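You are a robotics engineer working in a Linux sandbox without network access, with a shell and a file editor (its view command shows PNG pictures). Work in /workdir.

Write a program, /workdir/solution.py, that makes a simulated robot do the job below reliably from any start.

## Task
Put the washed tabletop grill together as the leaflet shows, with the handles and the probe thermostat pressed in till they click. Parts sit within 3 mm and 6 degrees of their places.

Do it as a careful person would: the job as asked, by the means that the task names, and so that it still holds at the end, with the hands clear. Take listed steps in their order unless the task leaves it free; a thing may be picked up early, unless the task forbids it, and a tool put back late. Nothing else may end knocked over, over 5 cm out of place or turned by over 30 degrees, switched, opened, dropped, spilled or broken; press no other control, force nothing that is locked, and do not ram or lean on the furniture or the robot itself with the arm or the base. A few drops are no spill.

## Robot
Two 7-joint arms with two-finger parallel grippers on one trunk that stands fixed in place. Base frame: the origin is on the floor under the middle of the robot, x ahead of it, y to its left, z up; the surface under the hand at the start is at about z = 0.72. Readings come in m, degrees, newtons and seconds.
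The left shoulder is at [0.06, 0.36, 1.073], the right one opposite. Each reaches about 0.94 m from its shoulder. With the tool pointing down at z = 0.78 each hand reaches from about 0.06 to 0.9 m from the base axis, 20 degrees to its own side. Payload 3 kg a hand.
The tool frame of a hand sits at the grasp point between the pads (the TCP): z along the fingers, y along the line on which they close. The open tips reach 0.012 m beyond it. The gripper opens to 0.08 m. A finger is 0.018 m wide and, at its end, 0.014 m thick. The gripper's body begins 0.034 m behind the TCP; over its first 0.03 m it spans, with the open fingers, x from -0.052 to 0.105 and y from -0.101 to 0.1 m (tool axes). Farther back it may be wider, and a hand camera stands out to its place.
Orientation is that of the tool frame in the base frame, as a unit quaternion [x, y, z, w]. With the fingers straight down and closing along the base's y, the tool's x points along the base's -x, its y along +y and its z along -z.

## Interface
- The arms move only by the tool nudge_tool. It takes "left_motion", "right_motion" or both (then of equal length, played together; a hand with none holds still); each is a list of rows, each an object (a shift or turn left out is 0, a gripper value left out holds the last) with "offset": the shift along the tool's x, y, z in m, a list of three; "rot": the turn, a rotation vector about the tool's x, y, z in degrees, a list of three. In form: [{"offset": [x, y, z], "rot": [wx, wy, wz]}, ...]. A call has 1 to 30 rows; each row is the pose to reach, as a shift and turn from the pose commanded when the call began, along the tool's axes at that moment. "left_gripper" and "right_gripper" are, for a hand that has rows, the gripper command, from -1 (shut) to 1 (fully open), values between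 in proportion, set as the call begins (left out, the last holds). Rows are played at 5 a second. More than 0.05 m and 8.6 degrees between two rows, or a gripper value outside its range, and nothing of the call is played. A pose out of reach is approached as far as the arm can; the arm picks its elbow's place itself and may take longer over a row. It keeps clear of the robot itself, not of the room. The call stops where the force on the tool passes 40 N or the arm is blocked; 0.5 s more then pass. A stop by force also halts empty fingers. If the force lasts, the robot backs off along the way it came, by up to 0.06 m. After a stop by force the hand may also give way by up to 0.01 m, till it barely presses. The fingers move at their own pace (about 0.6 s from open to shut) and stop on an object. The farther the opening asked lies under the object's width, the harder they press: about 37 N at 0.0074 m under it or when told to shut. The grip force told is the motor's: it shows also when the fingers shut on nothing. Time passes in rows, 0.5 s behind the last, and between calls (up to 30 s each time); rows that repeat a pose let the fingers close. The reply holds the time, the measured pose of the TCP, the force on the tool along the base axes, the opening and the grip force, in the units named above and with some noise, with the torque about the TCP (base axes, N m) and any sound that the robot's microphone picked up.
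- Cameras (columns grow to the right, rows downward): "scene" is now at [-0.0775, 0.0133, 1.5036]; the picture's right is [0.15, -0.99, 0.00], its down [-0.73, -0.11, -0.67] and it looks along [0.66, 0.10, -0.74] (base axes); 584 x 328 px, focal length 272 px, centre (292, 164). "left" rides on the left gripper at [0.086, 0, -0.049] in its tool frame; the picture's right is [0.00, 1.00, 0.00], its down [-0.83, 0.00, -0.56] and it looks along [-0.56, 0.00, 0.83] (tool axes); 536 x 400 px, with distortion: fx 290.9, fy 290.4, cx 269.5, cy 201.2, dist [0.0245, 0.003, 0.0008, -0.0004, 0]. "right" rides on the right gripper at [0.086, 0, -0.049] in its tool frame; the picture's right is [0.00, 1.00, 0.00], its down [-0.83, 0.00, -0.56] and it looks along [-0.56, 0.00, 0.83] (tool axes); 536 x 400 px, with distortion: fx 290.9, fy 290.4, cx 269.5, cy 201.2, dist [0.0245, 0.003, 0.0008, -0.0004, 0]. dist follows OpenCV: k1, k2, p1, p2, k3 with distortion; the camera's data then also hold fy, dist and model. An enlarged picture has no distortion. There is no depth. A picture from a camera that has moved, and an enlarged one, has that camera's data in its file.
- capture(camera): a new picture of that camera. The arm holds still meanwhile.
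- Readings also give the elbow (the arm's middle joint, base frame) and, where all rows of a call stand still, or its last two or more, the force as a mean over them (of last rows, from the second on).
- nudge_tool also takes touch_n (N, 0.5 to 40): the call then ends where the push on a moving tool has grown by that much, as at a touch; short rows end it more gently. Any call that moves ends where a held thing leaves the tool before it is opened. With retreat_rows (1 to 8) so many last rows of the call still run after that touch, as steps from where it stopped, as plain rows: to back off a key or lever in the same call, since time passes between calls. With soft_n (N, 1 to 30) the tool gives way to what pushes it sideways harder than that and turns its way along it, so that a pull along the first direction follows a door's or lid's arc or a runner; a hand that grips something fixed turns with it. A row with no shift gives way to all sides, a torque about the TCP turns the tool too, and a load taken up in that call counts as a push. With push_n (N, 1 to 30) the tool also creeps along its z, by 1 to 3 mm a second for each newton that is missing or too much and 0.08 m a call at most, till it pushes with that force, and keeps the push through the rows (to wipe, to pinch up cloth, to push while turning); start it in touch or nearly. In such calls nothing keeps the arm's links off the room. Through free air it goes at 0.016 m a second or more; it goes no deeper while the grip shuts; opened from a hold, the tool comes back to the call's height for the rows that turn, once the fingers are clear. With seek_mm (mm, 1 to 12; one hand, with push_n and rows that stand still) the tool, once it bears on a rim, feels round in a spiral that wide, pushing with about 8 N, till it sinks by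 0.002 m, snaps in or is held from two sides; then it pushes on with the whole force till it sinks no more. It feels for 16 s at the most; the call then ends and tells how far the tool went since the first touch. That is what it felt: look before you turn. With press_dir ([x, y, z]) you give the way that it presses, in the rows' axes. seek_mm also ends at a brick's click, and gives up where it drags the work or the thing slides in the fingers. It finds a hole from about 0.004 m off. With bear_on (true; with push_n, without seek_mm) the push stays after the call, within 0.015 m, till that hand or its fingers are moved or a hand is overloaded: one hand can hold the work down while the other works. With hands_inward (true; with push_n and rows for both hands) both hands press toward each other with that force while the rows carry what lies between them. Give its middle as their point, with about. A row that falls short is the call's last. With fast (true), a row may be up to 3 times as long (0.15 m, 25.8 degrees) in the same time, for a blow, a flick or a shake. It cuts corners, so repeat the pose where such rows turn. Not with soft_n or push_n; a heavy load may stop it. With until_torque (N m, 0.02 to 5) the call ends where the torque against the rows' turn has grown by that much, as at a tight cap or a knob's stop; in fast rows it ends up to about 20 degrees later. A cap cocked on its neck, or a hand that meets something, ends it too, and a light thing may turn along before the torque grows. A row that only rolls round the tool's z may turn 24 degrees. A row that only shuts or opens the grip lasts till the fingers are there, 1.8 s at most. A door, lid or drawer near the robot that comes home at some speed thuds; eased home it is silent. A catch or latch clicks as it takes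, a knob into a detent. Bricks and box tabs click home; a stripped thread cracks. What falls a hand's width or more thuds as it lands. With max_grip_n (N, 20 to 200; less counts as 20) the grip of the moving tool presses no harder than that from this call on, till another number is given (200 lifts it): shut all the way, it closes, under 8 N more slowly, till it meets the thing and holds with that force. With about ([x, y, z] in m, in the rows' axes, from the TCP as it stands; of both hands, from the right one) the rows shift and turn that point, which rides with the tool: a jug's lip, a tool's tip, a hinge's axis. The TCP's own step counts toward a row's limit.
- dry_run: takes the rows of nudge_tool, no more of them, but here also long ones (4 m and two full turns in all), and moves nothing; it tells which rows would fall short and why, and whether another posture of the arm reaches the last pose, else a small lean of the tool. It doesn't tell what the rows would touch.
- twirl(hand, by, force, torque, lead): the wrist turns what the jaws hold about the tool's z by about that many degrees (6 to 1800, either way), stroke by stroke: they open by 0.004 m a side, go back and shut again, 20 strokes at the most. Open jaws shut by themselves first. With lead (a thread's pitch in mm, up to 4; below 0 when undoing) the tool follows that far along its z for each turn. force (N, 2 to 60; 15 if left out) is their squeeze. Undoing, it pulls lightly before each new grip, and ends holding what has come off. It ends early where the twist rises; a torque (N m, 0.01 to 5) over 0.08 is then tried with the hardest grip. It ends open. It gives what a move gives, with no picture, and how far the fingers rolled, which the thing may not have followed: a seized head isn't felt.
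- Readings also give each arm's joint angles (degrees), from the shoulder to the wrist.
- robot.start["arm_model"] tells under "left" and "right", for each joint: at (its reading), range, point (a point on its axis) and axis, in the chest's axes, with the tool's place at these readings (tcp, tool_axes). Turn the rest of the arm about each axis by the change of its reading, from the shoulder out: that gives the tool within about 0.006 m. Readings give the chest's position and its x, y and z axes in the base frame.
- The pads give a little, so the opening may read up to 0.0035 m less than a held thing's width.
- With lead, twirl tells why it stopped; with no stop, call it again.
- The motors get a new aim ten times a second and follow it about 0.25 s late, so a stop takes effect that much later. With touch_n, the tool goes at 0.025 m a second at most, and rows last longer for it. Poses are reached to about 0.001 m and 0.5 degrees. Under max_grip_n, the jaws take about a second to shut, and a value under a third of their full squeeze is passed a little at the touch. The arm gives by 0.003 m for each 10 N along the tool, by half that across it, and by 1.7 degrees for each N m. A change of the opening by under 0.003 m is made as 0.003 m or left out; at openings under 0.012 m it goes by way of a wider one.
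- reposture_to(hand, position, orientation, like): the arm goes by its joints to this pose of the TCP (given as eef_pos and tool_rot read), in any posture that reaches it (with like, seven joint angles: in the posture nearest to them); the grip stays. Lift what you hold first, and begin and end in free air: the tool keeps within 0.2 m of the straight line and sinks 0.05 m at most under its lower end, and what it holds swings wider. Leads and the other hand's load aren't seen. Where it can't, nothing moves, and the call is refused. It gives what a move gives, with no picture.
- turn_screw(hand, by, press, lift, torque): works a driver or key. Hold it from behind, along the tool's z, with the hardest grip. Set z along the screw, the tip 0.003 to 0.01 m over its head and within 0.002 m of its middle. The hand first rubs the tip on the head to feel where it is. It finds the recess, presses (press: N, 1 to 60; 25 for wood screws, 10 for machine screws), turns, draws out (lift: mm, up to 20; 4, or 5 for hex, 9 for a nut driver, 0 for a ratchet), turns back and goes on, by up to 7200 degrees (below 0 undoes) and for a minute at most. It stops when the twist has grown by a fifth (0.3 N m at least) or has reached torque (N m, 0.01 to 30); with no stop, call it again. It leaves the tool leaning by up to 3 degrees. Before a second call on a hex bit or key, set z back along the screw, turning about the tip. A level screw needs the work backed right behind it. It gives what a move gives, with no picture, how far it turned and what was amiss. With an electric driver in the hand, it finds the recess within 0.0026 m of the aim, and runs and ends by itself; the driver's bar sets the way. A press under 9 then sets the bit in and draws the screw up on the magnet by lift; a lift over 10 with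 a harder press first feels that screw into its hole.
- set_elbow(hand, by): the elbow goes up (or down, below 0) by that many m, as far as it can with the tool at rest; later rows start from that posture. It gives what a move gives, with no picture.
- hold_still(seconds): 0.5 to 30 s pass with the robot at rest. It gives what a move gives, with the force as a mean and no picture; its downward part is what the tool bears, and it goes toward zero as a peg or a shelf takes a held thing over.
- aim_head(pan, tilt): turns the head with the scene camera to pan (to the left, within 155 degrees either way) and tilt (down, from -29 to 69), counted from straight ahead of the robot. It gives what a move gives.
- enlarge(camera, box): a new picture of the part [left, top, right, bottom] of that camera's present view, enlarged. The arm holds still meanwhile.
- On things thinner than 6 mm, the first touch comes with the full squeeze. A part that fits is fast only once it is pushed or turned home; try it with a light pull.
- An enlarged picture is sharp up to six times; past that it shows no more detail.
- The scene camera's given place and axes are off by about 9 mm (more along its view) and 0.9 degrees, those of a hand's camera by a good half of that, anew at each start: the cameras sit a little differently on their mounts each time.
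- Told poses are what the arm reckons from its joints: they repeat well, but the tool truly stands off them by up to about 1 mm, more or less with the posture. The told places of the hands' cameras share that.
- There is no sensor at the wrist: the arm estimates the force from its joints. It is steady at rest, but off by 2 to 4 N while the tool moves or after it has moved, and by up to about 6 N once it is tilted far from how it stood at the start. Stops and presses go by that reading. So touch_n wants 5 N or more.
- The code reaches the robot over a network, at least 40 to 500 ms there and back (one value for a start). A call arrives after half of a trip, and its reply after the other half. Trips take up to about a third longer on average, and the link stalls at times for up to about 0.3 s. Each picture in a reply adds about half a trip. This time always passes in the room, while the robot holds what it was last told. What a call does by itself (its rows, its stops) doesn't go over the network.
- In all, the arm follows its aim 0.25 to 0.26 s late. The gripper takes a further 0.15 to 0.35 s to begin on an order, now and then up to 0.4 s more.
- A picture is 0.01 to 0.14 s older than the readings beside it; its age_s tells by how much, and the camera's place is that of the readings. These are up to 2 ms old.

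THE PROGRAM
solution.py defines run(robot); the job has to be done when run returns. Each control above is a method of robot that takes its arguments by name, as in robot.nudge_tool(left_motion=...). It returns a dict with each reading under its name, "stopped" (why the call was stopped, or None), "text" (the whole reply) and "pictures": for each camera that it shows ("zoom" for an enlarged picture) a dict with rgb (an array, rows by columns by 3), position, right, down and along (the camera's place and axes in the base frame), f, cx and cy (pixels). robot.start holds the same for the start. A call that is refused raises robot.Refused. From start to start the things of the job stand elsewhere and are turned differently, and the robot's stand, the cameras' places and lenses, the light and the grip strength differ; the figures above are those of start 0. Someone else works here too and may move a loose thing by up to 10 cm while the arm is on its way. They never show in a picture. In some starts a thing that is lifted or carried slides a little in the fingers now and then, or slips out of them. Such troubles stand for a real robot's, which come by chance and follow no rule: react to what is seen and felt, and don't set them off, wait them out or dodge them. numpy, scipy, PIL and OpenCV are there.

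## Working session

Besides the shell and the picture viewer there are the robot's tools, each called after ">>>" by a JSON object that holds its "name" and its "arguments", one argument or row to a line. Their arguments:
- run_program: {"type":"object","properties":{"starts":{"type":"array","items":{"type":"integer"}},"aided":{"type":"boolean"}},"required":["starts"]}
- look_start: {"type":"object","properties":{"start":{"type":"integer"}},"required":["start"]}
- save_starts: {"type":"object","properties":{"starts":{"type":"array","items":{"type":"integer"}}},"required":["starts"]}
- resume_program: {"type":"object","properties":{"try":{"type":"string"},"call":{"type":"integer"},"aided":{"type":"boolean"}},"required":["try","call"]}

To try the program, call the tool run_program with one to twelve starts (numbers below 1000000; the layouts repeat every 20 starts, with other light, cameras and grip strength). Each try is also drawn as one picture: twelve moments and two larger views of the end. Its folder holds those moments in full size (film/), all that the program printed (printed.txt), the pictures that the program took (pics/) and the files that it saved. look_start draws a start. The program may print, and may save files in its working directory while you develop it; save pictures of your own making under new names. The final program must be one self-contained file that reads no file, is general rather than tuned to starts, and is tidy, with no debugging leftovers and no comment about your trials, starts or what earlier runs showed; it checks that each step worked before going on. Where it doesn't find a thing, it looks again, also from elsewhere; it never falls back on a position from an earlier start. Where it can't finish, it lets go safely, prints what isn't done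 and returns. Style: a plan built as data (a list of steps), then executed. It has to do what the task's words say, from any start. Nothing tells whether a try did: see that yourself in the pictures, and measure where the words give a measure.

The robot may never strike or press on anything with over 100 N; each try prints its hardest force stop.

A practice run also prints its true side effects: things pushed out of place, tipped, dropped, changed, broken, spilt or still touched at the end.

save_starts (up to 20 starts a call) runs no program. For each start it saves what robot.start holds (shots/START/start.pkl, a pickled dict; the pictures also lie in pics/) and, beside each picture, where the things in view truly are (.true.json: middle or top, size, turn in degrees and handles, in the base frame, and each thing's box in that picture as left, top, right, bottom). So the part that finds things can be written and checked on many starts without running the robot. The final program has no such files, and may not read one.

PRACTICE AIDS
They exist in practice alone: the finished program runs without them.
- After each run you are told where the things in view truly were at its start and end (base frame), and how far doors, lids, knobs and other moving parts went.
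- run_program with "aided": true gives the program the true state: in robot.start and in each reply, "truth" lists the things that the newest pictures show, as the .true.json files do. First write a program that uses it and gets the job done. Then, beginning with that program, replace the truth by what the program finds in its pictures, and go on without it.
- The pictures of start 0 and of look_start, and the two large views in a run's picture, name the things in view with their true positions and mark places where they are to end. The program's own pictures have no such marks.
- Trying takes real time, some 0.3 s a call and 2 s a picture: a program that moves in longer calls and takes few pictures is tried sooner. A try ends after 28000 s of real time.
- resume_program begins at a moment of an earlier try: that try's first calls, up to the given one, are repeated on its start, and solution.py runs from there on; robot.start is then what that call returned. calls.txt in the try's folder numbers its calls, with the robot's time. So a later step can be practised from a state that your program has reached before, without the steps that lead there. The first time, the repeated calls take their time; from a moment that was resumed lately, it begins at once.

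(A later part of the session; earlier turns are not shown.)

```bash
cd /workdir; ls; wc -l src/*.py; cat mk
```

```text
dev.py
exp
mk
mont.py
pics
py
rect.py
runs
shots
solution.py
src
start0
tmp
  111 src/a_head.py
  148 src/b_shape.py
  218 src/c_parts.py
  262 src/d_vision.py
  282 src/e_arm.py
   96 src/f_kinds.py
  104 src/g_bench.py
   96 src/h_planning.py
  466 src/i_job.py
   28 src/j_plan.py
 1811 total
#!/bin/bash
# ./mk [extra.py...]  -> traced build;  R=runs/dir:step ./mk -> resume build
cd /workdir; cat src/[a-y]_*.py exp/trace.py "$@" > solution.py
if [ -n "$R" ]; then python3 - <<'P' >> solution.py
import os,pickle,base64,re,sys
d,step=os.environ['R'].split(':'); st=pickle.load(open('%s/state%02d.pkl'%(d,int(step)),'rb')); st['step']=int(step)
st['call']=int(re.search(r'^STEP %s .* call (\d+)'%step,open(d+'/log.txt').read(),re.M).group(1)); print('call',st['call'],file=sys.stderr)
print('RESUME=%r'%base64.b64encode(pickle.dumps(st)).decode())
P
fi
```

```bash
cd /workdir; cat src/i_job.py
```

```text
# --------------------------------------------------------------------------------------------------- getting about

class Pilot:
    """Moves the two arms about over the table."""

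    def __init__(self, robot):
        self.robot = robot
        self.arms = Arm(robot, "right"), Arm(robot, "left")
        self.bench = None

    def travel(self, arm, pose, gap=None):
        """Takes a hand up, across at a height at which it clears everything, and down to a pose."""
        if pose is not arm.home:
            self.park(but=arm)
        speed = arm.load.kind.speed if arm.load else 1.0
        for height in min(arm.pose[2, 3], pose[2, 3]) + np.arange(0, 0.3, 0.015):
            path = arm.route(pose, height)
            if self.is_clear(arm, path, gap):
                break
        for leg in (path[:1], path[1:], [pose]):
            distance, angle = apart(arm.pose, leg[-1])
            if distance > 3 * MM or angle > 1:
                arm.move(*leg, speed=speed, gap=gap if len(leg) > 1 else None)
            if len(leg) > 1:
                arm.raise_elbow()
        if gap is not None and abs(arm.opening - gap) > 3:
            arm.set_gap(gap)

    def is_clear(self, arm, path, gap):
        if self.bench is None:
            return True
        others = self.bench.bodies(arm.load) + [(SURROUNDINGS, self.bench.table), (TOP, self.bench.table @ mm(z=35))]
        for a, b in zip(path, path[1:]):
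            step = as_step(inv(a) @ b)
            for share in np.linspace(0, 1, int(np.linalg.norm(step) / 0.03) + 2):
                if room_between(arm.bodies(a @ as_pose(step * share), gap), others, 12 * MM) < 12 * MM:
                    return False
        return True

    def park(self, but=None):
        for arm in self.arms:
            if arm is not but and apart(arm.pose, arm.home)[0] > 0.03:
                self.travel(arm, arm.home, OPEN)


# -------------------------------------------------------------------------------------------------------- looking

RIGHT_HAND_KINDS = [CUP, THERMOSTAT, ELEMENT, WARMER, HANDLE, CHUTE, INSULATOR]
AREAS = [((0.0, 0.38), 0.36, [PLATE, REFLECTOR]),           # middle, viewing distance, and the kinds likely there
         ((0.16, 0.0), 0.24, [BACK_GUARD, SIDE_GUARD]),
         ((0.0, -0.24), 0.32, RIGHT_HAND_KINDS),
         ((0.0, -0.46), 0.34, RIGHT_HAND_KINDS)]
ANGLES = [(0, 22), (75, 22), (-75, 22), (40, 35), (-40, 35), (0, 42)]       # bearings and slants to look from
CALIBRATION_ANGLES = [(0, 15), (50, 30), (-60, 34), (-120, 34), (-180, 25), (0, 45), (25, 42), (-25, 42)]


def sight_housing(view, near, radius, grid, sweep, others=()):
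    """The best fit of the housing within a radius of a pose and a sweep of turns."""
    poses = search(view, HOUSING, turn(z=heading(near)), near[:3, 3], radius, grid, sweep, keep=4)
    fits = [fit(HOUSING, pose, [view], spread(2 * grid, 2 * grid, 4, 0.6, 0.6, 1), others) for pose in poses]
    return max(fits, key=lambda found: found.score, default=Fit(near, 0, 0))


class Scout(Pilot):
    """Finds the housing and the parts."""

    def __init__(self, robot):
        super().__init__(robot)
        self.head = Camera(robot, "scene", np.eye(4))

    def look(self, arm, target, bearing, slant, distance, points=None):
        """A hand camera's picture of a target, or None where that viewpoint is awkward."""
        pose = arm.viewpoint(target, bearing, slant, distance)
        if arm.strain(pose) > 5 or self.bench.room(arm.bodies(pose, OPEN)) < 0.02:
            return None
        self.travel(arm, pose, OPEN)
        return arm.picture(points)

    def inspect(self, centre, distance, points=None, first=0):
        """Two views of a spot from different sides, by whichever arm can take them."""
        views = []
        for arm in sorted(self.arms, key=lambda arm: np.linalg.norm(arm.points[0] - centre)):
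            for bearing, slant in ANGLES[first:] + ANGLES[:first]:
                if len(views) < 2:
                    views += filter(None, [self.look(arm, centre, -bearing * arm.side, slant, distance, points)])
        return views

    def overview(self, points=None):
        view = self.head.picture(np.eye(4), points)
        view.blockers = [body for arm in self.arms for body in (arm.limbs(), *arm.bodies(arm.pose)[:2])]
        return view

    def find_housing(self):
        """The red housing's rough pose, from the head camera."""
        for pan, tilt in ((None, None), (0, 48), (25, 45), (-25, 45)):
            if pan is not None:
                self.head.place = View(self.robot.aim_head(pan=pan, tilt=tilt)["pictures"]["scene"]).told
            view = self.overview()
            red, green, blue = np.moveaxis(view.smooth, 2, 0)
            mask = ((red > 1.8 * green) & (red > 1.8 * blue) & (red > 40)).astype(np.uint8)
            _, _, stats, centres = cv2.connectedComponentsWithStats(cv2.dilate(mask, np.ones((3, 3))))
            for blob in np.argsort(-stats[1:, cv2.CC_STAT_AREA])[:3] + 1:
                centre = view.ground(centres[blob], TABLE_HEIGHT + 0.04)[0]
                close = self.overview(around(centre, 0.2))
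                found = sight_housing(close, shift(*centre[:2], TABLE_HEIGHT), 0.07, 2.5, 90)
                if found.score > 0.5:
                    return shift(*found.pose[:2, 3], TABLE_HEIGHT) @ turn(z=heading(found.pose))
        raise Trouble("the housing is not to be seen")

    def calibrate_hand(self, arm, housing, doubt):
        """Finds how a hand's camera truly sits; returns the housing's pose as it shows then."""
        centre = apply(housing, (0, 0, 0.05))
        ahead = np.degrees(np.arctan2(*(centre - arm.points[0])[1::-1]))
        for aside in (0, 20, -20):
            views, sightings, arm.camera.mount[:] = [], [], np.eye(4)
            for bearing, slant in CALIBRATION_ANGLES:
                bearing = ahead + aside + bearing * arm.side
                view = len(views) < 4 and self.look(arm, centre, bearing, slant, 0.3, around(centre, 0.17))
                for level in (0, 12, -12) if view else ():
                    found = sight_housing(view, mm(z=level) @ housing, 0.05, 1.5, 8)
                    if found.score > 0.82:
                        views.append(view)
                        sightings.append(found.pose)
                        break
            if len(views) > 1:
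                pad_view = arm.picture()
                pad_view.blockers = []
                pose, factor, strays = calibrate(pad_view, HOUSING, housing, doubt, views, sightings)
                if strays < 3 * MM:
                    arm.camera.focal_scale = factor
                    return pose
        raise Trouble("the %s camera cannot be calibrated" % arm.name)

    def get_bearings(self):
        """Finds the housing, and by it how the three cameras truly sit."""
        self.park()
        housing, doubt = self.find_housing(), spread(20, 20, 3, 0.1, 0.1, 5)
        self.bench = Bench(housing)
        for arm in sorted(self.arms, key=lambda arm: np.linalg.norm(arm.points[0] - housing[:3, 3])):
            housing, doubt = self.calibrate_hand(arm, housing, doubt), spread(1, 1, 1, 0.1, 0.1, 0.15)
        self.bench = Bench(housing)
        self.park()
        view = self.overview(around(apply(housing, HOUSING.middle), 0.17))
        found = sight_housing(view, housing, 0.05, 1.5, 8)
        found = fit(HOUSING, found.pose, [view], spread(6, 6, 6, 1, 1, 1))
        self.head.mount[:] = inv(view.told) @ housing @ inv(found.pose) @ view.pose

    def examine(self, kind, pose, but=None):
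        """A closer look from two sides at a place where a part seems to be."""
        shape = kind.shape
        middle = apply(pose, shape.middle)
        views = self.inspect(middle, max(0.19, shape.size), np.vstack([apply(pose, shape.frame), around(middle, 0.05)]))
        if not views:
            return Fit(pose, 0, 0)
        return fit(shape, pose, views, spread(2.5, 2.5, 3, 3, 3, 3, upright_at(shape, pose)), self.bench.bodies(but))

    def recognise(self, kind, views, levels=(4,), doubtful=0):
        """Adds the missing parts of a kind that show in the views; so many doubtful places get a closer look."""
        bench, tried = self.bench, []
        for found in bench.candidates(kind, views, levels) if bench.missing(kind) else []:
            middle = apply(found.pose, kind.shape.middle)
            if not bench.missing(kind) or found.score < 0.45:
                break
            if any(np.linalg.norm(middle - other) < 8 * MM for other in tried):
                continue
            if not bench.plausible(kind, found.pose, views):
                continue
            if found.score < 0.74:
                if len(tried) >= doubtful:
                    break
                tried.append(middle)
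                found = self.examine(kind, found.pose)
                found.score -= 0.05 * len(bench.misses_at(Part(kind, found.pose)))
            if found.score > 0.66:
                bench.parts.append(Part(kind, found.pose))

    def survey(self, kinds):
        """Looks over the areas where parts of these kinds are likely to be."""
        seen = []
        for (x, y), distance, likely in AREAS:
            wanted = [kind for kind in likely if kind in kinds and self.bench.missing(kind)]
            if wanted:
                views = self.inspect(apply(self.bench.table, (x, y, 0.01)), distance)
                seen += [(kind, views) for kind in wanted]
                for kind in wanted:
                    self.recognise(kind, views)
        for kind, views in seen:
            self.recognise(kind, views, doubtful=2)

    def scan(self, kind, spot, distance, first=0):
        """Looks for parts of a kind round a spot of the table, and on the housing if that is near."""
        bench = self.bench
        near = np.all(np.abs(apply(inv(bench.housing), spot)[:2]) < (0.16, 0.22))
        covered = any(part.kind is PLATE and part.seated for part in bench.parts)
        levels = (4,) if not near else (4, 67) if covered else (4, 40, 60)
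        views = self.inspect(np.r_[spot[:2], bench.table[2, 3] + 0.01 + 0.03 * near], distance, first=first)
        self.recognise(kind, views, levels, doubtful=2)

    def find(self, kind):
        """Sees to it that a loose part of the kind is known: looks where one was lost, and then ever more widely."""
        bench = self.bench
        for part in [part for part in bench.lost if part.kind is kind]:
            bench.lost.remove(part)
            self.scan(kind, part.middle, 0.3)
        if not bench.loose(kind):
            self.survey([kind])
        last = [spot for other, spot, _, _ in bench.misses if other is kind][-1:] + [bench.housing[:3, 3]]
        spots = [apply(bench.table, (x, y, 0)) for x in (-0.11, 0.11) for y in np.arange(-0.5, 0.55, 0.2)]
        for spot in sorted(spots, key=lambda spot: np.linalg.norm(spot - last[0])):
            if not bench.loose(kind):
                self.scan(kind, spot, 0.27, first=1)
        if not bench.loose(kind):
            raise Trouble("no %s is to be found" % kind.name)

    def follow_housing(self):
        """A view from the head; by it, the housing and what is seated in it are followed if they have moved."""
        bench = self.bench
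        view = self.overview(apply(bench.housing, around((-0.02, 0, 0.06), 0.19)))
        others = bench.bodies()[1:]
        found = fit(HOUSING, bench.housing, [view], spread(1.5, 1.5, 0.1, 0.02, 0.02, 0.5), others)
        if found.score < 0.55 and found.count > 150:
            found = max(found, sight_housing(view, bench.housing, 0.12, 2.0, 60, others), key=lambda f: f.score)
        if found.score >= 0.55 and found.count > 150:
            for part in bench.parts:
                if part.seated:
                    part.pose = found.pose @ inv(bench.housing) @ part.pose
            bench.housing = found.pose
        return view

    def close_view(self, arm, part, place, mend):
        """A hand camera's picture of a part at a place.

        mend is the small shift that makes the hand's told pose agree with the housing. It is improved by what shows
        of the housing, applied to the view, and returned with it.
        """
        bench, shape = self.bench, part.kind.shape
        points = np.vstack([apply(pose, shape.frame) for pose in (part.pose, bench.housing @ place.pose)])
        view = arm.picture(np.vstack([points, around(points.mean(0), 0.06)]))
        doubt = spread(0.8, 0.8, 0.6, 0.1, 0.1, 0.1, inv(bench.housing) @ arm.pose)
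        found = fit(HOUSING, inv(mend) @ bench.housing, [view], doubt, bench.bodies()[1:])
        if found.score > 0.6:
            mend = bench.housing @ inv(found.pose)
        view.told, view.tool = mend @ view.told, mend @ view.tool
        return view, mend


# ------------------------------------------------------------------------------------------------------- handling

def best_fit(shape, pose, views, doubt, wider, others):
    """A fit within the doubt, or within so many times that where this is clearly better."""
    near = fit(shape, pose, views, doubt, others)
    if near.score > 0.85:
        return near
    far = fit(shape, pose, views, doubt * wider, others)
    return far if far.score > near.score + 0.07 else near


class Job(Scout):
    """Carries out the steps of the plan."""

    def __init__(self, robot):
        super().__init__(robot)
        self.origin = None          # the pose from which the held part was taken, and the shift that freed it

    def take(self, part, move):
        bench, arm, hold, shape = self.bench, move.arm, move.hold, part.kind.shape
        part.pose = part.pose @ move.pick_twin
        tool = part.pose @ hold.pose @ turn(x=move.slack)
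        self.travel(arm, tool @ BACK_OFF, hold.opening)
        bench.misses.append((part.kind, part.middle, arm, hold))
        view = arm.picture(np.vstack([apply(part.pose, shape.frame), around(tool[:3, 3], 0.04)]))
        doubt = spread(1.5, 1.5, 1, 1, 1, 1.5, upright_at(shape, part.pose))
        found = best_fit(shape, part.pose, [view], doubt, (3, 3, 1, 1, 1, 3), bench.bodies(part))
        if found.score < 0.55:
            raise Lost(part, "is not where it was")
        part.pose = found.pose
        tool = part.pose @ hold.pose @ turn(x=move.slack)
        arm.settle(tool @ mm(z=-32))
        depth = part.kind.reach_down
        touched = arm.feel(tool @ mm(z=-8), 7, 4, expected=0) or arm.feel(tool @ mm(z=depth), 5, expected=depth + 2)
        if (inv(tool) @ arm.pose)[2, 3] < -3.5 * MM:
            raise Lost(part, "is not free to be grasped")
        if touched:
            arm.move(arm.pose @ mm(z=-1), speed=0.1)
        arm.set_gap(0)
        if not hold.width - 3.6 < arm.opening < hold.width + 3 + abs(move.slack) / 4:
            raise Lost(part, "did not come between the fingers as it should")
        bench.misses.pop()
        if part.place is None and part.kind in (CHUTE, INSULATOR, HANDLE) and lean(part.pose) < 20:
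            bench.holders.append(part.body)
        arm.load, arm.hold, arm.grip, part.seated = part, hold, inv(hold.pose), False
        self.origin = part.pose, self.way_out(part.place) if part.place else mm(z=30)
        arm.swing(arm.pose, 0, 1)
        if arm.feel(self.origin[1] @ arm.pose, 14, stride=4):
            bench.misses.append((part.kind, part.middle, arm, hold))
            arm.load = None
            raise Lost(part, "is stuck")

    def way_out(self, place):
        return shift(*self.bench.housing[:3, :3] @ place.clear * MM)

    def line_up(self, part, move, mend):
        """Brings the held part exactly before its place; returns the tool's pose at which it will be in there."""
        bench, arm, place = self.bench, move.arm, move.place
        for _ in range(4):
            overview = self.follow_housing()
            view, mend[:] = self.close_view(arm, part, place, mend)
            doubt = spread(1.2, 0.7, 1.5, 0.7, 1.2, 0.5, inv(arm.grip))
            found = best_fit(part.kind.shape, view.tool @ arm.grip, [view, overview], doubt, (4, 2, 4, 3, 7, 3),
                             bench.bodies(part))
            if found.score < 0.5:
                raise Trouble("the %s cannot be made out in the fingers" % part.kind.name)
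            arm.grip = inv(view.tool) @ found.pose
            goal = mm(z=place.drop) @ inv(mend) @ bench.housing @ move.target @ inv(arm.grip)
            before = self.way_out(place) @ goal
            distance, angle = apart(arm.pose, before)
            if arm.solve(goal) is None:
                raise Trouble("the %s has turned too far in the fingers" % part.kind.name)
            if distance > 10 * MM:
                arm.move(mm(z=(arm.pose[2, 3] - before[2, 3]) / MM) @ before, speed=0.3)
            arm.settle(before)
            if distance < 4 * MM and angle < 2.5:
                break
        if place.clear[2] == 0:
            goal = self.level_with_table(arm, place, goal)
        return goal

    def level_with_table(self, arm, place, goal):
        """Sets the height at which a part goes in from the front by touching the table with it."""
        height = place.pose[2, 3] + place.drop * MM
        if arm.feel(shift(z=-height - 4 * MM) @ arm.pose, 5, expected=7):
            goal = shift(z=np.clip(arm.pose[2, 3] + height - goal[2, 3], -4 * MM, 4 * MM)) @ goal
        arm.settle(self.way_out(place) @ goal)
        return goal

    def insert(self, arm, place, goal):
        """Feels the held part into its place; returns whether it has got so far that the hand may let go."""
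        inward = -unit(self.way_out(place)[:3, 3])

        def short():
            return (goal[:3, 3] - arm.pose[:3, 3]) @ inward / MM

        arm.clicked = False
        if arm.hold.hang:
            arm.feel(goal, 8, stride=2)
            goal = arm.swing(goal, 1, 0)
            arm.feel(mm(z=-5) @ goal, 5)
            return True
        arm.feel(shift(*inward * (0 if place.drop and place.clear[2] else 6 * MM)) @ goal, 8, stride=2)
        if short() > place.guided:
            arm.seek(inward, 8)
        if short() > place.guided:
            return False
        for force in (16, 25, 34) if place.clicks else ():
            if not arm.clicked:
                arm.feel(shift(*inward * 22 * MM) @ goal, force, stride=1.2)
        if place.clicks and not arm.clicked:
            return bool(arm.feel(shift(*inward * -8 * MM) @ arm.pose, 6)) and short() < 3
        return True

    def put(self, part, move):
        arm, place, mend = move.arm, move.place, np.eye(4)
        tool = self.bench.housing @ move.target @ inv(arm.grip)
        self.travel(arm, mm(z=place.drop + 22) @ self.way_out(place) @ tool)
        for _ in range(3):
            goal = self.line_up(part, move, mend)
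            if self.insert(arm, place, goal):
                self.let_go(arm)
                part.pose, part.place = self.bench.housing @ place.pose @ move.place_twin, place
                return self.verify(arm, part, mend)
            arm.feel(self.way_out(place) @ goal, 14, stride=4)
        raise Trouble("the %s does not go into its place" % part.kind.name)

    def let_go(self, arm):
        arm.load = None
        if arm.squeezes:
            arm.set_gap(arm.opening + 9)
        arm.move(arm.pose @ BACK_OFF, speed=0.4)

    def verify(self, arm, part, mend):
        """Measures a part that has just been put down; returns whether it sits in its place."""
        shape, overview = part.kind.shape, self.follow_housing()
        view, _ = self.close_view(arm, part, part.place, mend)
        doubt = spread(1.5, 1.5, 2, 1.5, 1.5, 1, upright_at(shape, part.pose))
        found = best_fit(shape, part.pose, [view, overview], doubt, 3, self.bench.bodies(part))
        if found.score < 0.55 or not self.is_at(part, found.pose):
            found = max(self.examine(part.kind, part.pose, part), self.examine(part.kind, found.pose, part),
                        key=lambda found: found.score)
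        if found.score < 0.55:
            raise Lost(part, "has not stayed in its place")
        sits, part.pose = self.is_at(part, found.pose), found.pose
        return sits

    def is_at(self, part, pose):
        """Whether a measured pose agrees with the one that a part has in its place."""
        shape = part.kind.shape
        outward = unit(self.way_out(part.place)[:3, 3])
        proud = (apply(pose, shape.frame) - apply(part.pose, shape.frame)) @ outward
        aside = np.linalg.norm(apply(pose, shape.middle) - part.middle)
        return proud.max() < 4.5 * MM and aside < 4 * MM and apart(pose, part.pose)[1] < 6

    def recover(self, arm, trouble):
        """Frees a hand after a trouble. What it still holds goes back to where it was taken from."""
        part = arm.load
        try:
            if part:
                pose, way_out = self.origin
                tool = pose @ arm.hold.tip() @ inv(arm.grip)
                self.travel(arm, mm(z=10) @ way_out @ tool)
                if not arm.feel(way_out @ tool, 6, stride=3) and not arm.feel(tool, 6, stride=2):
                    arm.feel(mm(z=-5) @ arm.swing(tool, 1, 0), 6)
        except Trouble:
            if arm.load:
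                arm.feel(mm(z=-200) @ arm.pose, 6, stride=3)
        if part or isinstance(trouble, Lost):
            self.bench.lose(part or trouble.part)
        self.let_go(arm)

    def choose(self, kind, seat):
        """The part that is to go to a seat, and the first of the moves that bring it there."""
        bench = self.bench
        self.find(kind)
        loose = bench.loose(kind)
        inside = [part for part in loose if np.all(np.abs(apply(inv(bench.housing), part.middle)[:2]) < (0.1, 0.16))]
        for parts, with_stops in itertools.product((inside, loose), (False, True)):
            plans = [(*plan_moves(bench, self.arms, part, seat, stops_for(bench, part) if with_stops else []), part)
                     for part in parts]
            cost, moves, part = min(plans, key=lambda plan: plan[0], default=(np.inf, [], None))
            if cost < (np.inf if with_stops else 20):
                return part, moves[0]
        bench.misses.append((kind, loose[0].middle, None, None))
        raise Lost(loose[0], "cannot be brought to its place by either hand")

    def carry_out(self, kind, seat):
        """Brings a part of the kind to its seat, whatever comes between, or raises the last trouble."""
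        last = Trouble("the %s does not sit in its place" % kind.name)
        for _ in range(10):
            arm = None
            try:
                part, move = self.choose(kind, seat)
                arm = move.arm
                self.take(part, move)
                part.seated = self.put(part, move) and move.place is seat
                if part.seated:
                    return
            except Trouble as trouble:
                last = trouble
                if arm:
                    self.recover(arm, trouble)
                elif isinstance(trouble, Lost):
                    self.bench.lose(trouble.part)
                else:
                    break
        raise last

    def withdraw(self):
        """Sets down what a hand still holds, and takes both hands away."""
        for arm in self.arms:
            try:
                if arm.load:
                    self.recover(arm, None)
                self.park(but=self.arms[arm is self.arms[0]])
            except (Trouble, self.robot.Refused) as trouble:
                print("The %s hand is not clear, since %s." % (arm.name, trouble))
```

```bash
cd /workdir; cat src/f_kinds.py src/g_bench.py src/h_planning.py src/j_plan.py
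```

```text
# ---------------------------------------------------------------------------------------------------------- kinds

@dataclass(eq=False)
class Hold:
    """The tool's pose in a part's frame, the part's width there, and how wide the hand opens round it."""
    pose: np.ndarray
    width: float
    opening: int
    cost: float
    hang: float = 0.0       # the angle by which a part that is too heavy to be held level is tipped up

    def tip(self, share=1.0):
        """The part's motion, in its own frame, while it is tipped up about the rim that lies opposite the hold."""
        side = np.sign(self.pose[0, 3])
        hinge = mm(-77 * side, 0, 10)
        return hinge @ turn(y=-side * self.hang * share) @ inv(hinge)


def holds(point, yaws, width, opening, tilts=(0,), roll=0, cost=0.0, hang=0.0):
    """Holds at a point. At yaw 0 the fingers close along the part's y; a tilt above 0 raises the camera."""
    return [Hold(mm(*point) @ turn(z=yaw) @ DOWN @ turn(x=roll) @ turn(y=tilt), width, opening,
                 cost + abs(tilt - tilts[0]) / 12, hang) for yaw, tilt in itertools.product(yaws, tilts)]


@dataclass(eq=False)
class Kind:
    name: str
    shape: Shape
    holds: list
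    tone: tuple                                                 # least and most brightness, and most colour
    grid: float                                                 # the step at which pictures are searched, mm
    count: int = 1
    twins: list = field(default_factory=lambda: turns(0))       # turns after which it is the same
    rests: list = field(default_factory=lambda: [np.eye(4)])    # how it may lie on a level top
    slack: tuple = (0,)                                         # angles by which the closing fingers may right it
    sways: tuple = (0,)                                         # angles by which it may tip over in its holder
    reach_down: float = 0.0                                     # how far past the hold the tips feel for it, mm
    speed: float = 1.0


DARK, GREY, WHITE, MIRROR = (0.15, 0.7, 0.55), (0.35, 1.7, 0.52), (0.72, 3.0, 0.5), (0.15, 1.1, 1.0)
TILTS, WIDE_TILTS = (0, 15, -15), (0, 15, -15, 30, -30)
HALF_TURN = turns(0, 180)
IN_RACK, GUARD_SWAYS = [turn(x=4), turn(x=-4)], (0, 5, -5, 10, -10, 15, -15)
SLACK, GUARD_SLACK = (0, 6, -6, 11, -11), (0, 4, -4, 8, -8, 12, -12, 16, -16, 20, -20)

CHUTE = Kind(
    "grease chute", chute_shape(),
    holds((0, 0, 30), [90], 18, 28, WIDE_TILTS) + holds((0, 0, 30), [0], 40, 48, WIDE_TILTS, cost=1),
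    GREY, 1.0, twins=HALF_TURN)
REFLECTOR = Kind(
    "heat reflector", reflector_shape(), holds((0, 0, 17), [90, -90], 3, 20, TILTS), GREY, 2.0, slack=SLACK, speed=0.7)
INSULATOR = Kind(
    "insulator", insulator_shape(),
    holds((0, 0, 28), [0], 18, 26, TILTS) + holds((0, 0, 29.5), [0], 18, 26, (30, -30), cost=3)
    + holds((-7.5, 0, 22.5), [0], 18, 30, [-47], cost=3) + holds((0, -10, 13), [0], 26, 36, roll=-90, cost=2)
    + holds((-6, 0, 13), [0], 18, 28, [-90], cost=2) + holds((-8, 0, 18), [0], 18, 28, (-90, -75), cost=3)
    + holds((-8, 0, 8), [0], 18, 28, (-90, -105), cost=3),
    WHITE, 1.0, count=4, rests=[np.eye(4), mm(z=9) @ turn(y=90)],
    twins=[yaw @ end for yaw in turns(*range(0, 360, 15)) for end in (np.eye(4), mm(z=26) @ turn(x=180))])
ELEMENT = Kind(
    "heating element", element_shape(),
    holds((0, 0, 20), [90, -90], 44, 54, TILTS)
    + [hold for x in (34, -34) for hold in holds((x, 90, 16), [90, -90], 6.6, 18, TILTS, cost=8)],
    DARK, 1.5, slack=SLACK, speed=0.7)
PLATE = Kind(
    "cooking plate", plate_shape(),
    [hold for point in ((-79, -23, 26), (-79, 23, 26), (79, 0, 26)) for hang, cost in ((45, 0), (38, 3))
     for hold in holds(point, [-90, 90], 4, 13, cost=cost, hang=hang)],
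    DARK, 2.5, slack=(0, 5, -5), reach_down=7, speed=0.5)
HANDLE = Kind(
    "carrying handle", handle_shape(), holds((0, 0, 42), [0], 16, 26, TILTS), DARK, 1.5, count=2, twins=HALF_TURN)
SIDE_GUARD = Kind(
    "sloped splash guard", side_guard_shape(),
    holds((25, 0, 61), [0, 180], 2, 10, WIDE_TILTS) + holds((-10, 0, 60), [0, 180], 2, 10, WIDE_TILTS, cost=1)
    + holds((7, 0, 72), [0, 180], 2, 10, TILTS, cost=5),
    MIRROR, 1.5, count=2, rests=IN_RACK, slack=GUARD_SLACK, sways=GUARD_SWAYS, speed=0.8)
BACK_GUARD = Kind(
    "long splash guard", back_guard_shape(), holds((0, 0, 69), [0], 2, 10, WIDE_TILTS),
    MIRROR, 2.0, twins=HALF_TURN, rests=IN_RACK, slack=GUARD_SLACK, sways=GUARD_SWAYS, speed=0.8)
WARMER = Kind(
    "bun warmer", warmer_shape(),
    holds((0, 0, 18), [90], 46, 54, WIDE_TILTS) + holds((0, 45, 18), [90, -90], 46, 54, WIDE_TILTS, cost=3)
    + holds((0, 85, 18), [90, -90], 46, 54, WIDE_TILTS, cost=9),
    GREY, 2.0, twins=HALF_TURN, slack=SLACK, speed=0.8)
THERMOSTAT = Kind(
    "probe thermostat", thermostat_shape(),
    holds((-36, 0, 18), [180], 40, 52, (20, 10, 0, 30)) + holds((-40, 0, 18), [0], 40, 52, (0, -15), cost=3),
    GREY, 1.5)
CUP = Kind(
    "grease cup", cup_shape(),
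    holds((-46, 0, 20), [180], 21.5, 34, (25, 12, 35)) + holds((-43.5, 0, 22), [180], 21.5, 34, cost=3)
    + holds((-46, 0, 22), [0], 21.5, 34, (-22, 0), cost=4),
    DARK, 2.0)


# ---------------------------------------------------------------------------------------------------------- bench

@dataclass(eq=False)
class Place:
    """Where a part may be put, in the housing's frame."""
    pose: np.ndarray
    clear: tuple = (0, 0, 25)       # the shift by which the part is clear of that place, mm
    drop: float = 0.0               # how far above it the fingers let go, mm
    guided: float = 3.0             # how far before it the part is already guided, mm
    clicks: bool = False


@dataclass(eq=False)
class Part:
    kind: Kind
    pose: np.ndarray
    place: Place = None             # where it was last put
    seated: bool = False

    @property
    def body(self):
        return self.kind.shape, self.pose

    @property
    def middle(self):
        return apply(self.pose, self.kind.shape.middle)


def upright_at(shape, pose):
    """The base's axes at a shape's middle, in the shape's own frame."""
    return inv(pose) @ shift(*apply(pose, shape.middle))


def has_tone(kind, pose, views, others):
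    """Whether a place in the views is about as bright, and as grey, as the kind."""
    colours = []
    for view in views:
        points = apply(pose, kind.shape.filling)
        points = points[view.shows(points, others=others)]
        if len(points):
            colours += list(view.colours(points) / view.usual)
    if not colours:
        return False
    colour, (darkest, brightest, most_coloured) = np.median(colours, 0), kind.tone
    return darkest < colour.mean() < brightest and np.ptp(colour) / max(colour.max(), 0.5) < most_coloured


class Bench:
    """What is known of the table: where the housing stands and where the parts are."""

    def __init__(self, housing):
        self.housing = housing
        self.table = housing        # where the housing stood at first
        self.parts = []
        self.lost = []              # parts that are to be looked for near where they were last known
        self.holders = []           # the room of parts that have stood in holders or on pegs
        self.misses = []            # the kind, spot, arm and hold of each grasp that failed

    def bodies(self, but=None):
        return [(HOUSING, self.housing)] + [part.body for part in self.parts if part is not but]

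    def room(self, bodies, but=None, most=0.02):
        return room_between(bodies, self.bodies(but) + [(SURROUNDINGS, self.table), (TOP, self.table)], most)

    def missing(self, kind):
        return kind.count - sum(part.kind is kind for part in self.parts)

    def loose(self, kind):
        return [part for part in self.parts if part.kind is kind and not part.seated]

    def lose(self, part):
        self.parts.remove(part)
        self.lost.append(part)

    def misses_at(self, part):
        """The arms and holds with which grasps have failed where a part is taken to be."""
        return [(arm, hold) for kind, spot, arm, hold in self.misses
                if kind is part.kind and np.linalg.norm(spot - part.middle) < 12 * MM]

    def plausible(self, kind, pose, views):
        middle = apply(pose, kind.shape.middle)
        return (all(np.linalg.norm(middle - part.middle) > 12 * MM for part in self.parts if part.kind is kind)
                and has_tone(kind, pose, views, self.bodies()) and self.room([(kind.shape, mm(z=3) @ pose)]) > -4 * MM)

    def candidates(self, kind, views, levels):
        """Fits of a kind's shape to the likeliest places in the views, on tops at the levels; the best first."""
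        shape, fits = kind.shape, []
        for view, rest, level in itertools.product(views, kind.rests, levels):
            rest = shift(*-apply(rest, shape.middle)[:2]) @ rest
            sweep = 360 / sum((rest @ twin @ inv(rest))[2, 2] > 0.99 for twin in kind.twins)
            centre = view.ground(view.centre, self.table[2, 3] + level * MM)[0]
            radius = 0.4 * np.linalg.norm(view.pose[:3, 3] - centre) * view.size[0] / view.focal
            poses = (pose for pose in search(view, shape, rest, centre, radius, kind.grid, sweep, 80)
                     if self.plausible(kind, pose, views))
            for pose in itertools.islice(poses, 3 + 2 * kind.count):
                about = upright_at(shape, pose)
                for start in [pose, pose @ about @ turn(z=180) @ inv(about)][:1 + (sweep > 180)]:
                    doubt = spread(2, 2, 3, 2.5, 2.5, 2, upright_at(shape, start))
                    fits.append(fit(shape, start, views, doubt, self.bodies()))
        for found in fits:
            found.score -= 0.05 * len(self.misses_at(Part(kind, found.pose)))
        return sorted(fits, key=lambda found: -found.score)


# ------------------------------------------------------------------------------------------------------- planning

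@dataclass
class Move:
    """One pick and place. The twins are the turns of the part under which the hold is meant at either end."""
    arm: Arm
    hold: Hold
    pick_twin: np.ndarray
    slack: float
    place: Place
    place_twin: np.ndarray

    @property
    def target(self):
        """The pose, in the housing's frame, at which the part arrives."""
        return self.place.pose @ self.place_twin @ self.hold.tip()


BACK_OFF = mm(z=-55)


def ways_to_hold(bench, arms, part, pose, clear, slacks):
    """For each arm and hold that can be at a part with this pose: the cost, the twin and the slack that do best."""
    floor = TOP, shift(*pose[:2, 3], apply(pose, part.kind.shape.frame)[:, 2].min())
    found = {}
    for arm, hold in itertools.product(arms, part.kind.holds):
        choices = []
        for twin, slack in itertools.product(part.kind.twins, slacks):
            tool = pose @ twin @ hold.pose @ turn(x=slack)
            if tool[2, 2] < -0.55 and abs((pose @ twin @ hold.pose)[2, 1]) < 0.4:
                choices.append((arm.strain(tool) + (slack / 4) ** 2 / 2, tool, twin, slack))
        for cost, tool, twin, slack in sorted(choices, key=lambda choice: choice[0]):
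            if cost >= found.get((arm, hold), [np.inf])[0]:
                break
            fingers = finger_shape(hold.opening)
            tipped = pose @ twin @ hold.tip() @ inv(pose @ twin) @ tool
            hands = [(shape, at) for shape in (fingers, PALM) for at in (tool, tool @ mm(z=-15), tool @ mm(z=-30))]
            hands += [(PALM, tipped)] * bool(hold.hang)
            room = min(bench.room(hands, part, 5 * MM), room_between([(fingers, tool)], [floor]) + 2 * MM) / MM
            if room > 0.3:
                cost += (5 - room) * 0.6 + arm.strain(tool @ BACK_OFF) / 2
                cost += arm.strain(mm(*clear) @ tipped) * (2 if hold.hang else 0.5)
                if cost < found.get((arm, hold), [np.inf])[0]:
                    found[arm, hold] = cost, twin, slack
    return found


def stops_for(bench, part):
    """Free places where a part may be set down for another hold or for the other arm."""
    kind, shape = part.kind, part.kind.shape
    if kind in (HANDLE, SIDE_GUARD):
        stops = [Place(mm(0, y, 38), drop=4, guided=7) if kind is HANDLE else
                 Place(mm(5, np.sign(y) * 129, 44), (0, 0, 30), guided=14) for y in (153, -153)]
        return [stop for stop in stops if bench.room([(shape, mm(z=30) @ bench.housing @ stop.pose)], part) > 0]
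    poses = []
    if kind is INSULATOR:
        poses += [bench.housing @ mm(-89, y, 62) for y in (70, -70)]
        poses += [bench.table @ mm(*spot) @ kind.rests[1] for spot in ((-165, -160, 0), (-165, 160, 0), (60, 350, 6))]
    elif kind not in (BACK_GUARD, CHUTE):
        spots = [(-153, -110, 0), (-153, 0, 0), (-153, 110, 0), (-40, 340, 6)]
        poses += [bench.table @ mm(*spot) @ yaw @ shift(*-shape.middle[:2])
                  for spot, yaw in itertools.product(spots, turns(0, 90, 180, 270))]
        if part.place is None:
            poses += [shift(*part.middle) @ yaw @ shift(*-part.middle) @ part.pose for yaw in turns(*range(30, 360, 30))]
    return [Place(inv(bench.housing) @ pose, guided=9) for pose in poses
            if bench.room([(shape, mm(z=7) @ pose)], part) > 4 * MM
            and room_between([(shape, pose)], bench.holders) > 12 * MM]


def plan_moves(bench, arms, part, seat, stops):
    """The cheapest moves that bring a part to its seat, if need be by way of one or two stops, and their cost."""
    @functools.cache
    def placing(place):
        return ways_to_hold(bench, arms, part, mm(z=place.drop) @ bench.housing @ place.pose, place.clear, [0])

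    def cheapest(sources, place):
        options = [(np.inf, [])]
        for cost, moves, picking in sources:
            for (arm, hold), (pick_cost, pick_twin, slack) in picking.items():
                if (arm, hold) in placing(place):
                    place_cost, place_twin, _ = placing(place)[arm, hold]
                    options.append((cost + 4 + hold.cost + pick_cost + place_cost,
                                    moves + [Move(arm, hold, pick_twin, slack, place, place_twin)]))
        return min(options, key=lambda option: option[0])

    misses = bench.misses_at(part)
    picking = ways_to_hold(bench, arms, part, part.pose, (0, 0, 40), part.kind.slack)
    sources = [(0, [], {way: (cost + 6 * misses.count(way), *rest) for way, (cost, *rest) in picking.items()})]
    best = cheapest(sources, seat)
    for enough in (20, 45):
        if best[0] > enough:
            sources = [(*cheapest(sources, stop), placing(stop)) for stop in stops]
            best = min(best, cheapest(sources, seat), key=lambda option: option[0])
    return best


# ----------------------------------------------------------------------------------------------------------- plan

PLAN = [
    (CHUTE, Place(mm(-89, 0, 38), (0, 0, 22), drop=10, guided=8)),
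    (REFLECTOR, Place(mm(0, 0, 38.2), (0, 0, 32))),
    *[(INSULATOR, Place(mm(x, y, 39.7), (0, 0, 19), drop=9.3)) for x in (55, -55) for y in (95, -95)],
    (ELEMENT, Place(mm(0, -74, 39.7), (0, 0, 30))),
    (PLATE, Place(mm(0, 0, 55.8), (0, 0, 22))),
    *[(HANDLE, Place(mm(0, y, 38), (0, 0, 22), guided=11, clicks=True)) for y in (153, -153)],
    *[(SIDE_GUARD, Place(mm(5, 128.6 * side, 44) @ turn(x=side), (0, 0, 28), guided=14)) for side in (1, -1)],
    (BACK_GUARD, Place(mm(89.4, 0, 44) @ turn(y=1) @ turn(z=90), (0, 0, 28), guided=14)),
    (WARMER, Place(mm(43, 0, 96), (0, 0, 28))),
    (THERMOSTAT, Place(mm(-104, -88, 10), (-45, 0, 0), guided=25, clicks=True)),
    (CUP, Place(mm(-72.3, 0, 10), (-87, 0, 0), drop=2)),
]


def run(robot):
    job, left_to_do = Job(robot), list(PLAN)
    try:
        job.get_bearings()
        job.survey([kind for kind, _ in PLAN])
        while left_to_do:
            job.carry_out(*left_to_do[0])
            left_to_do.pop(0)
    except (Trouble, robot.Refused) as trouble:
        print("Stopped, since %s. Not put in: %s." % (trouble, ", ".join(kind.name for kind, _ in left_to_do)))
    job.withdraw()
```

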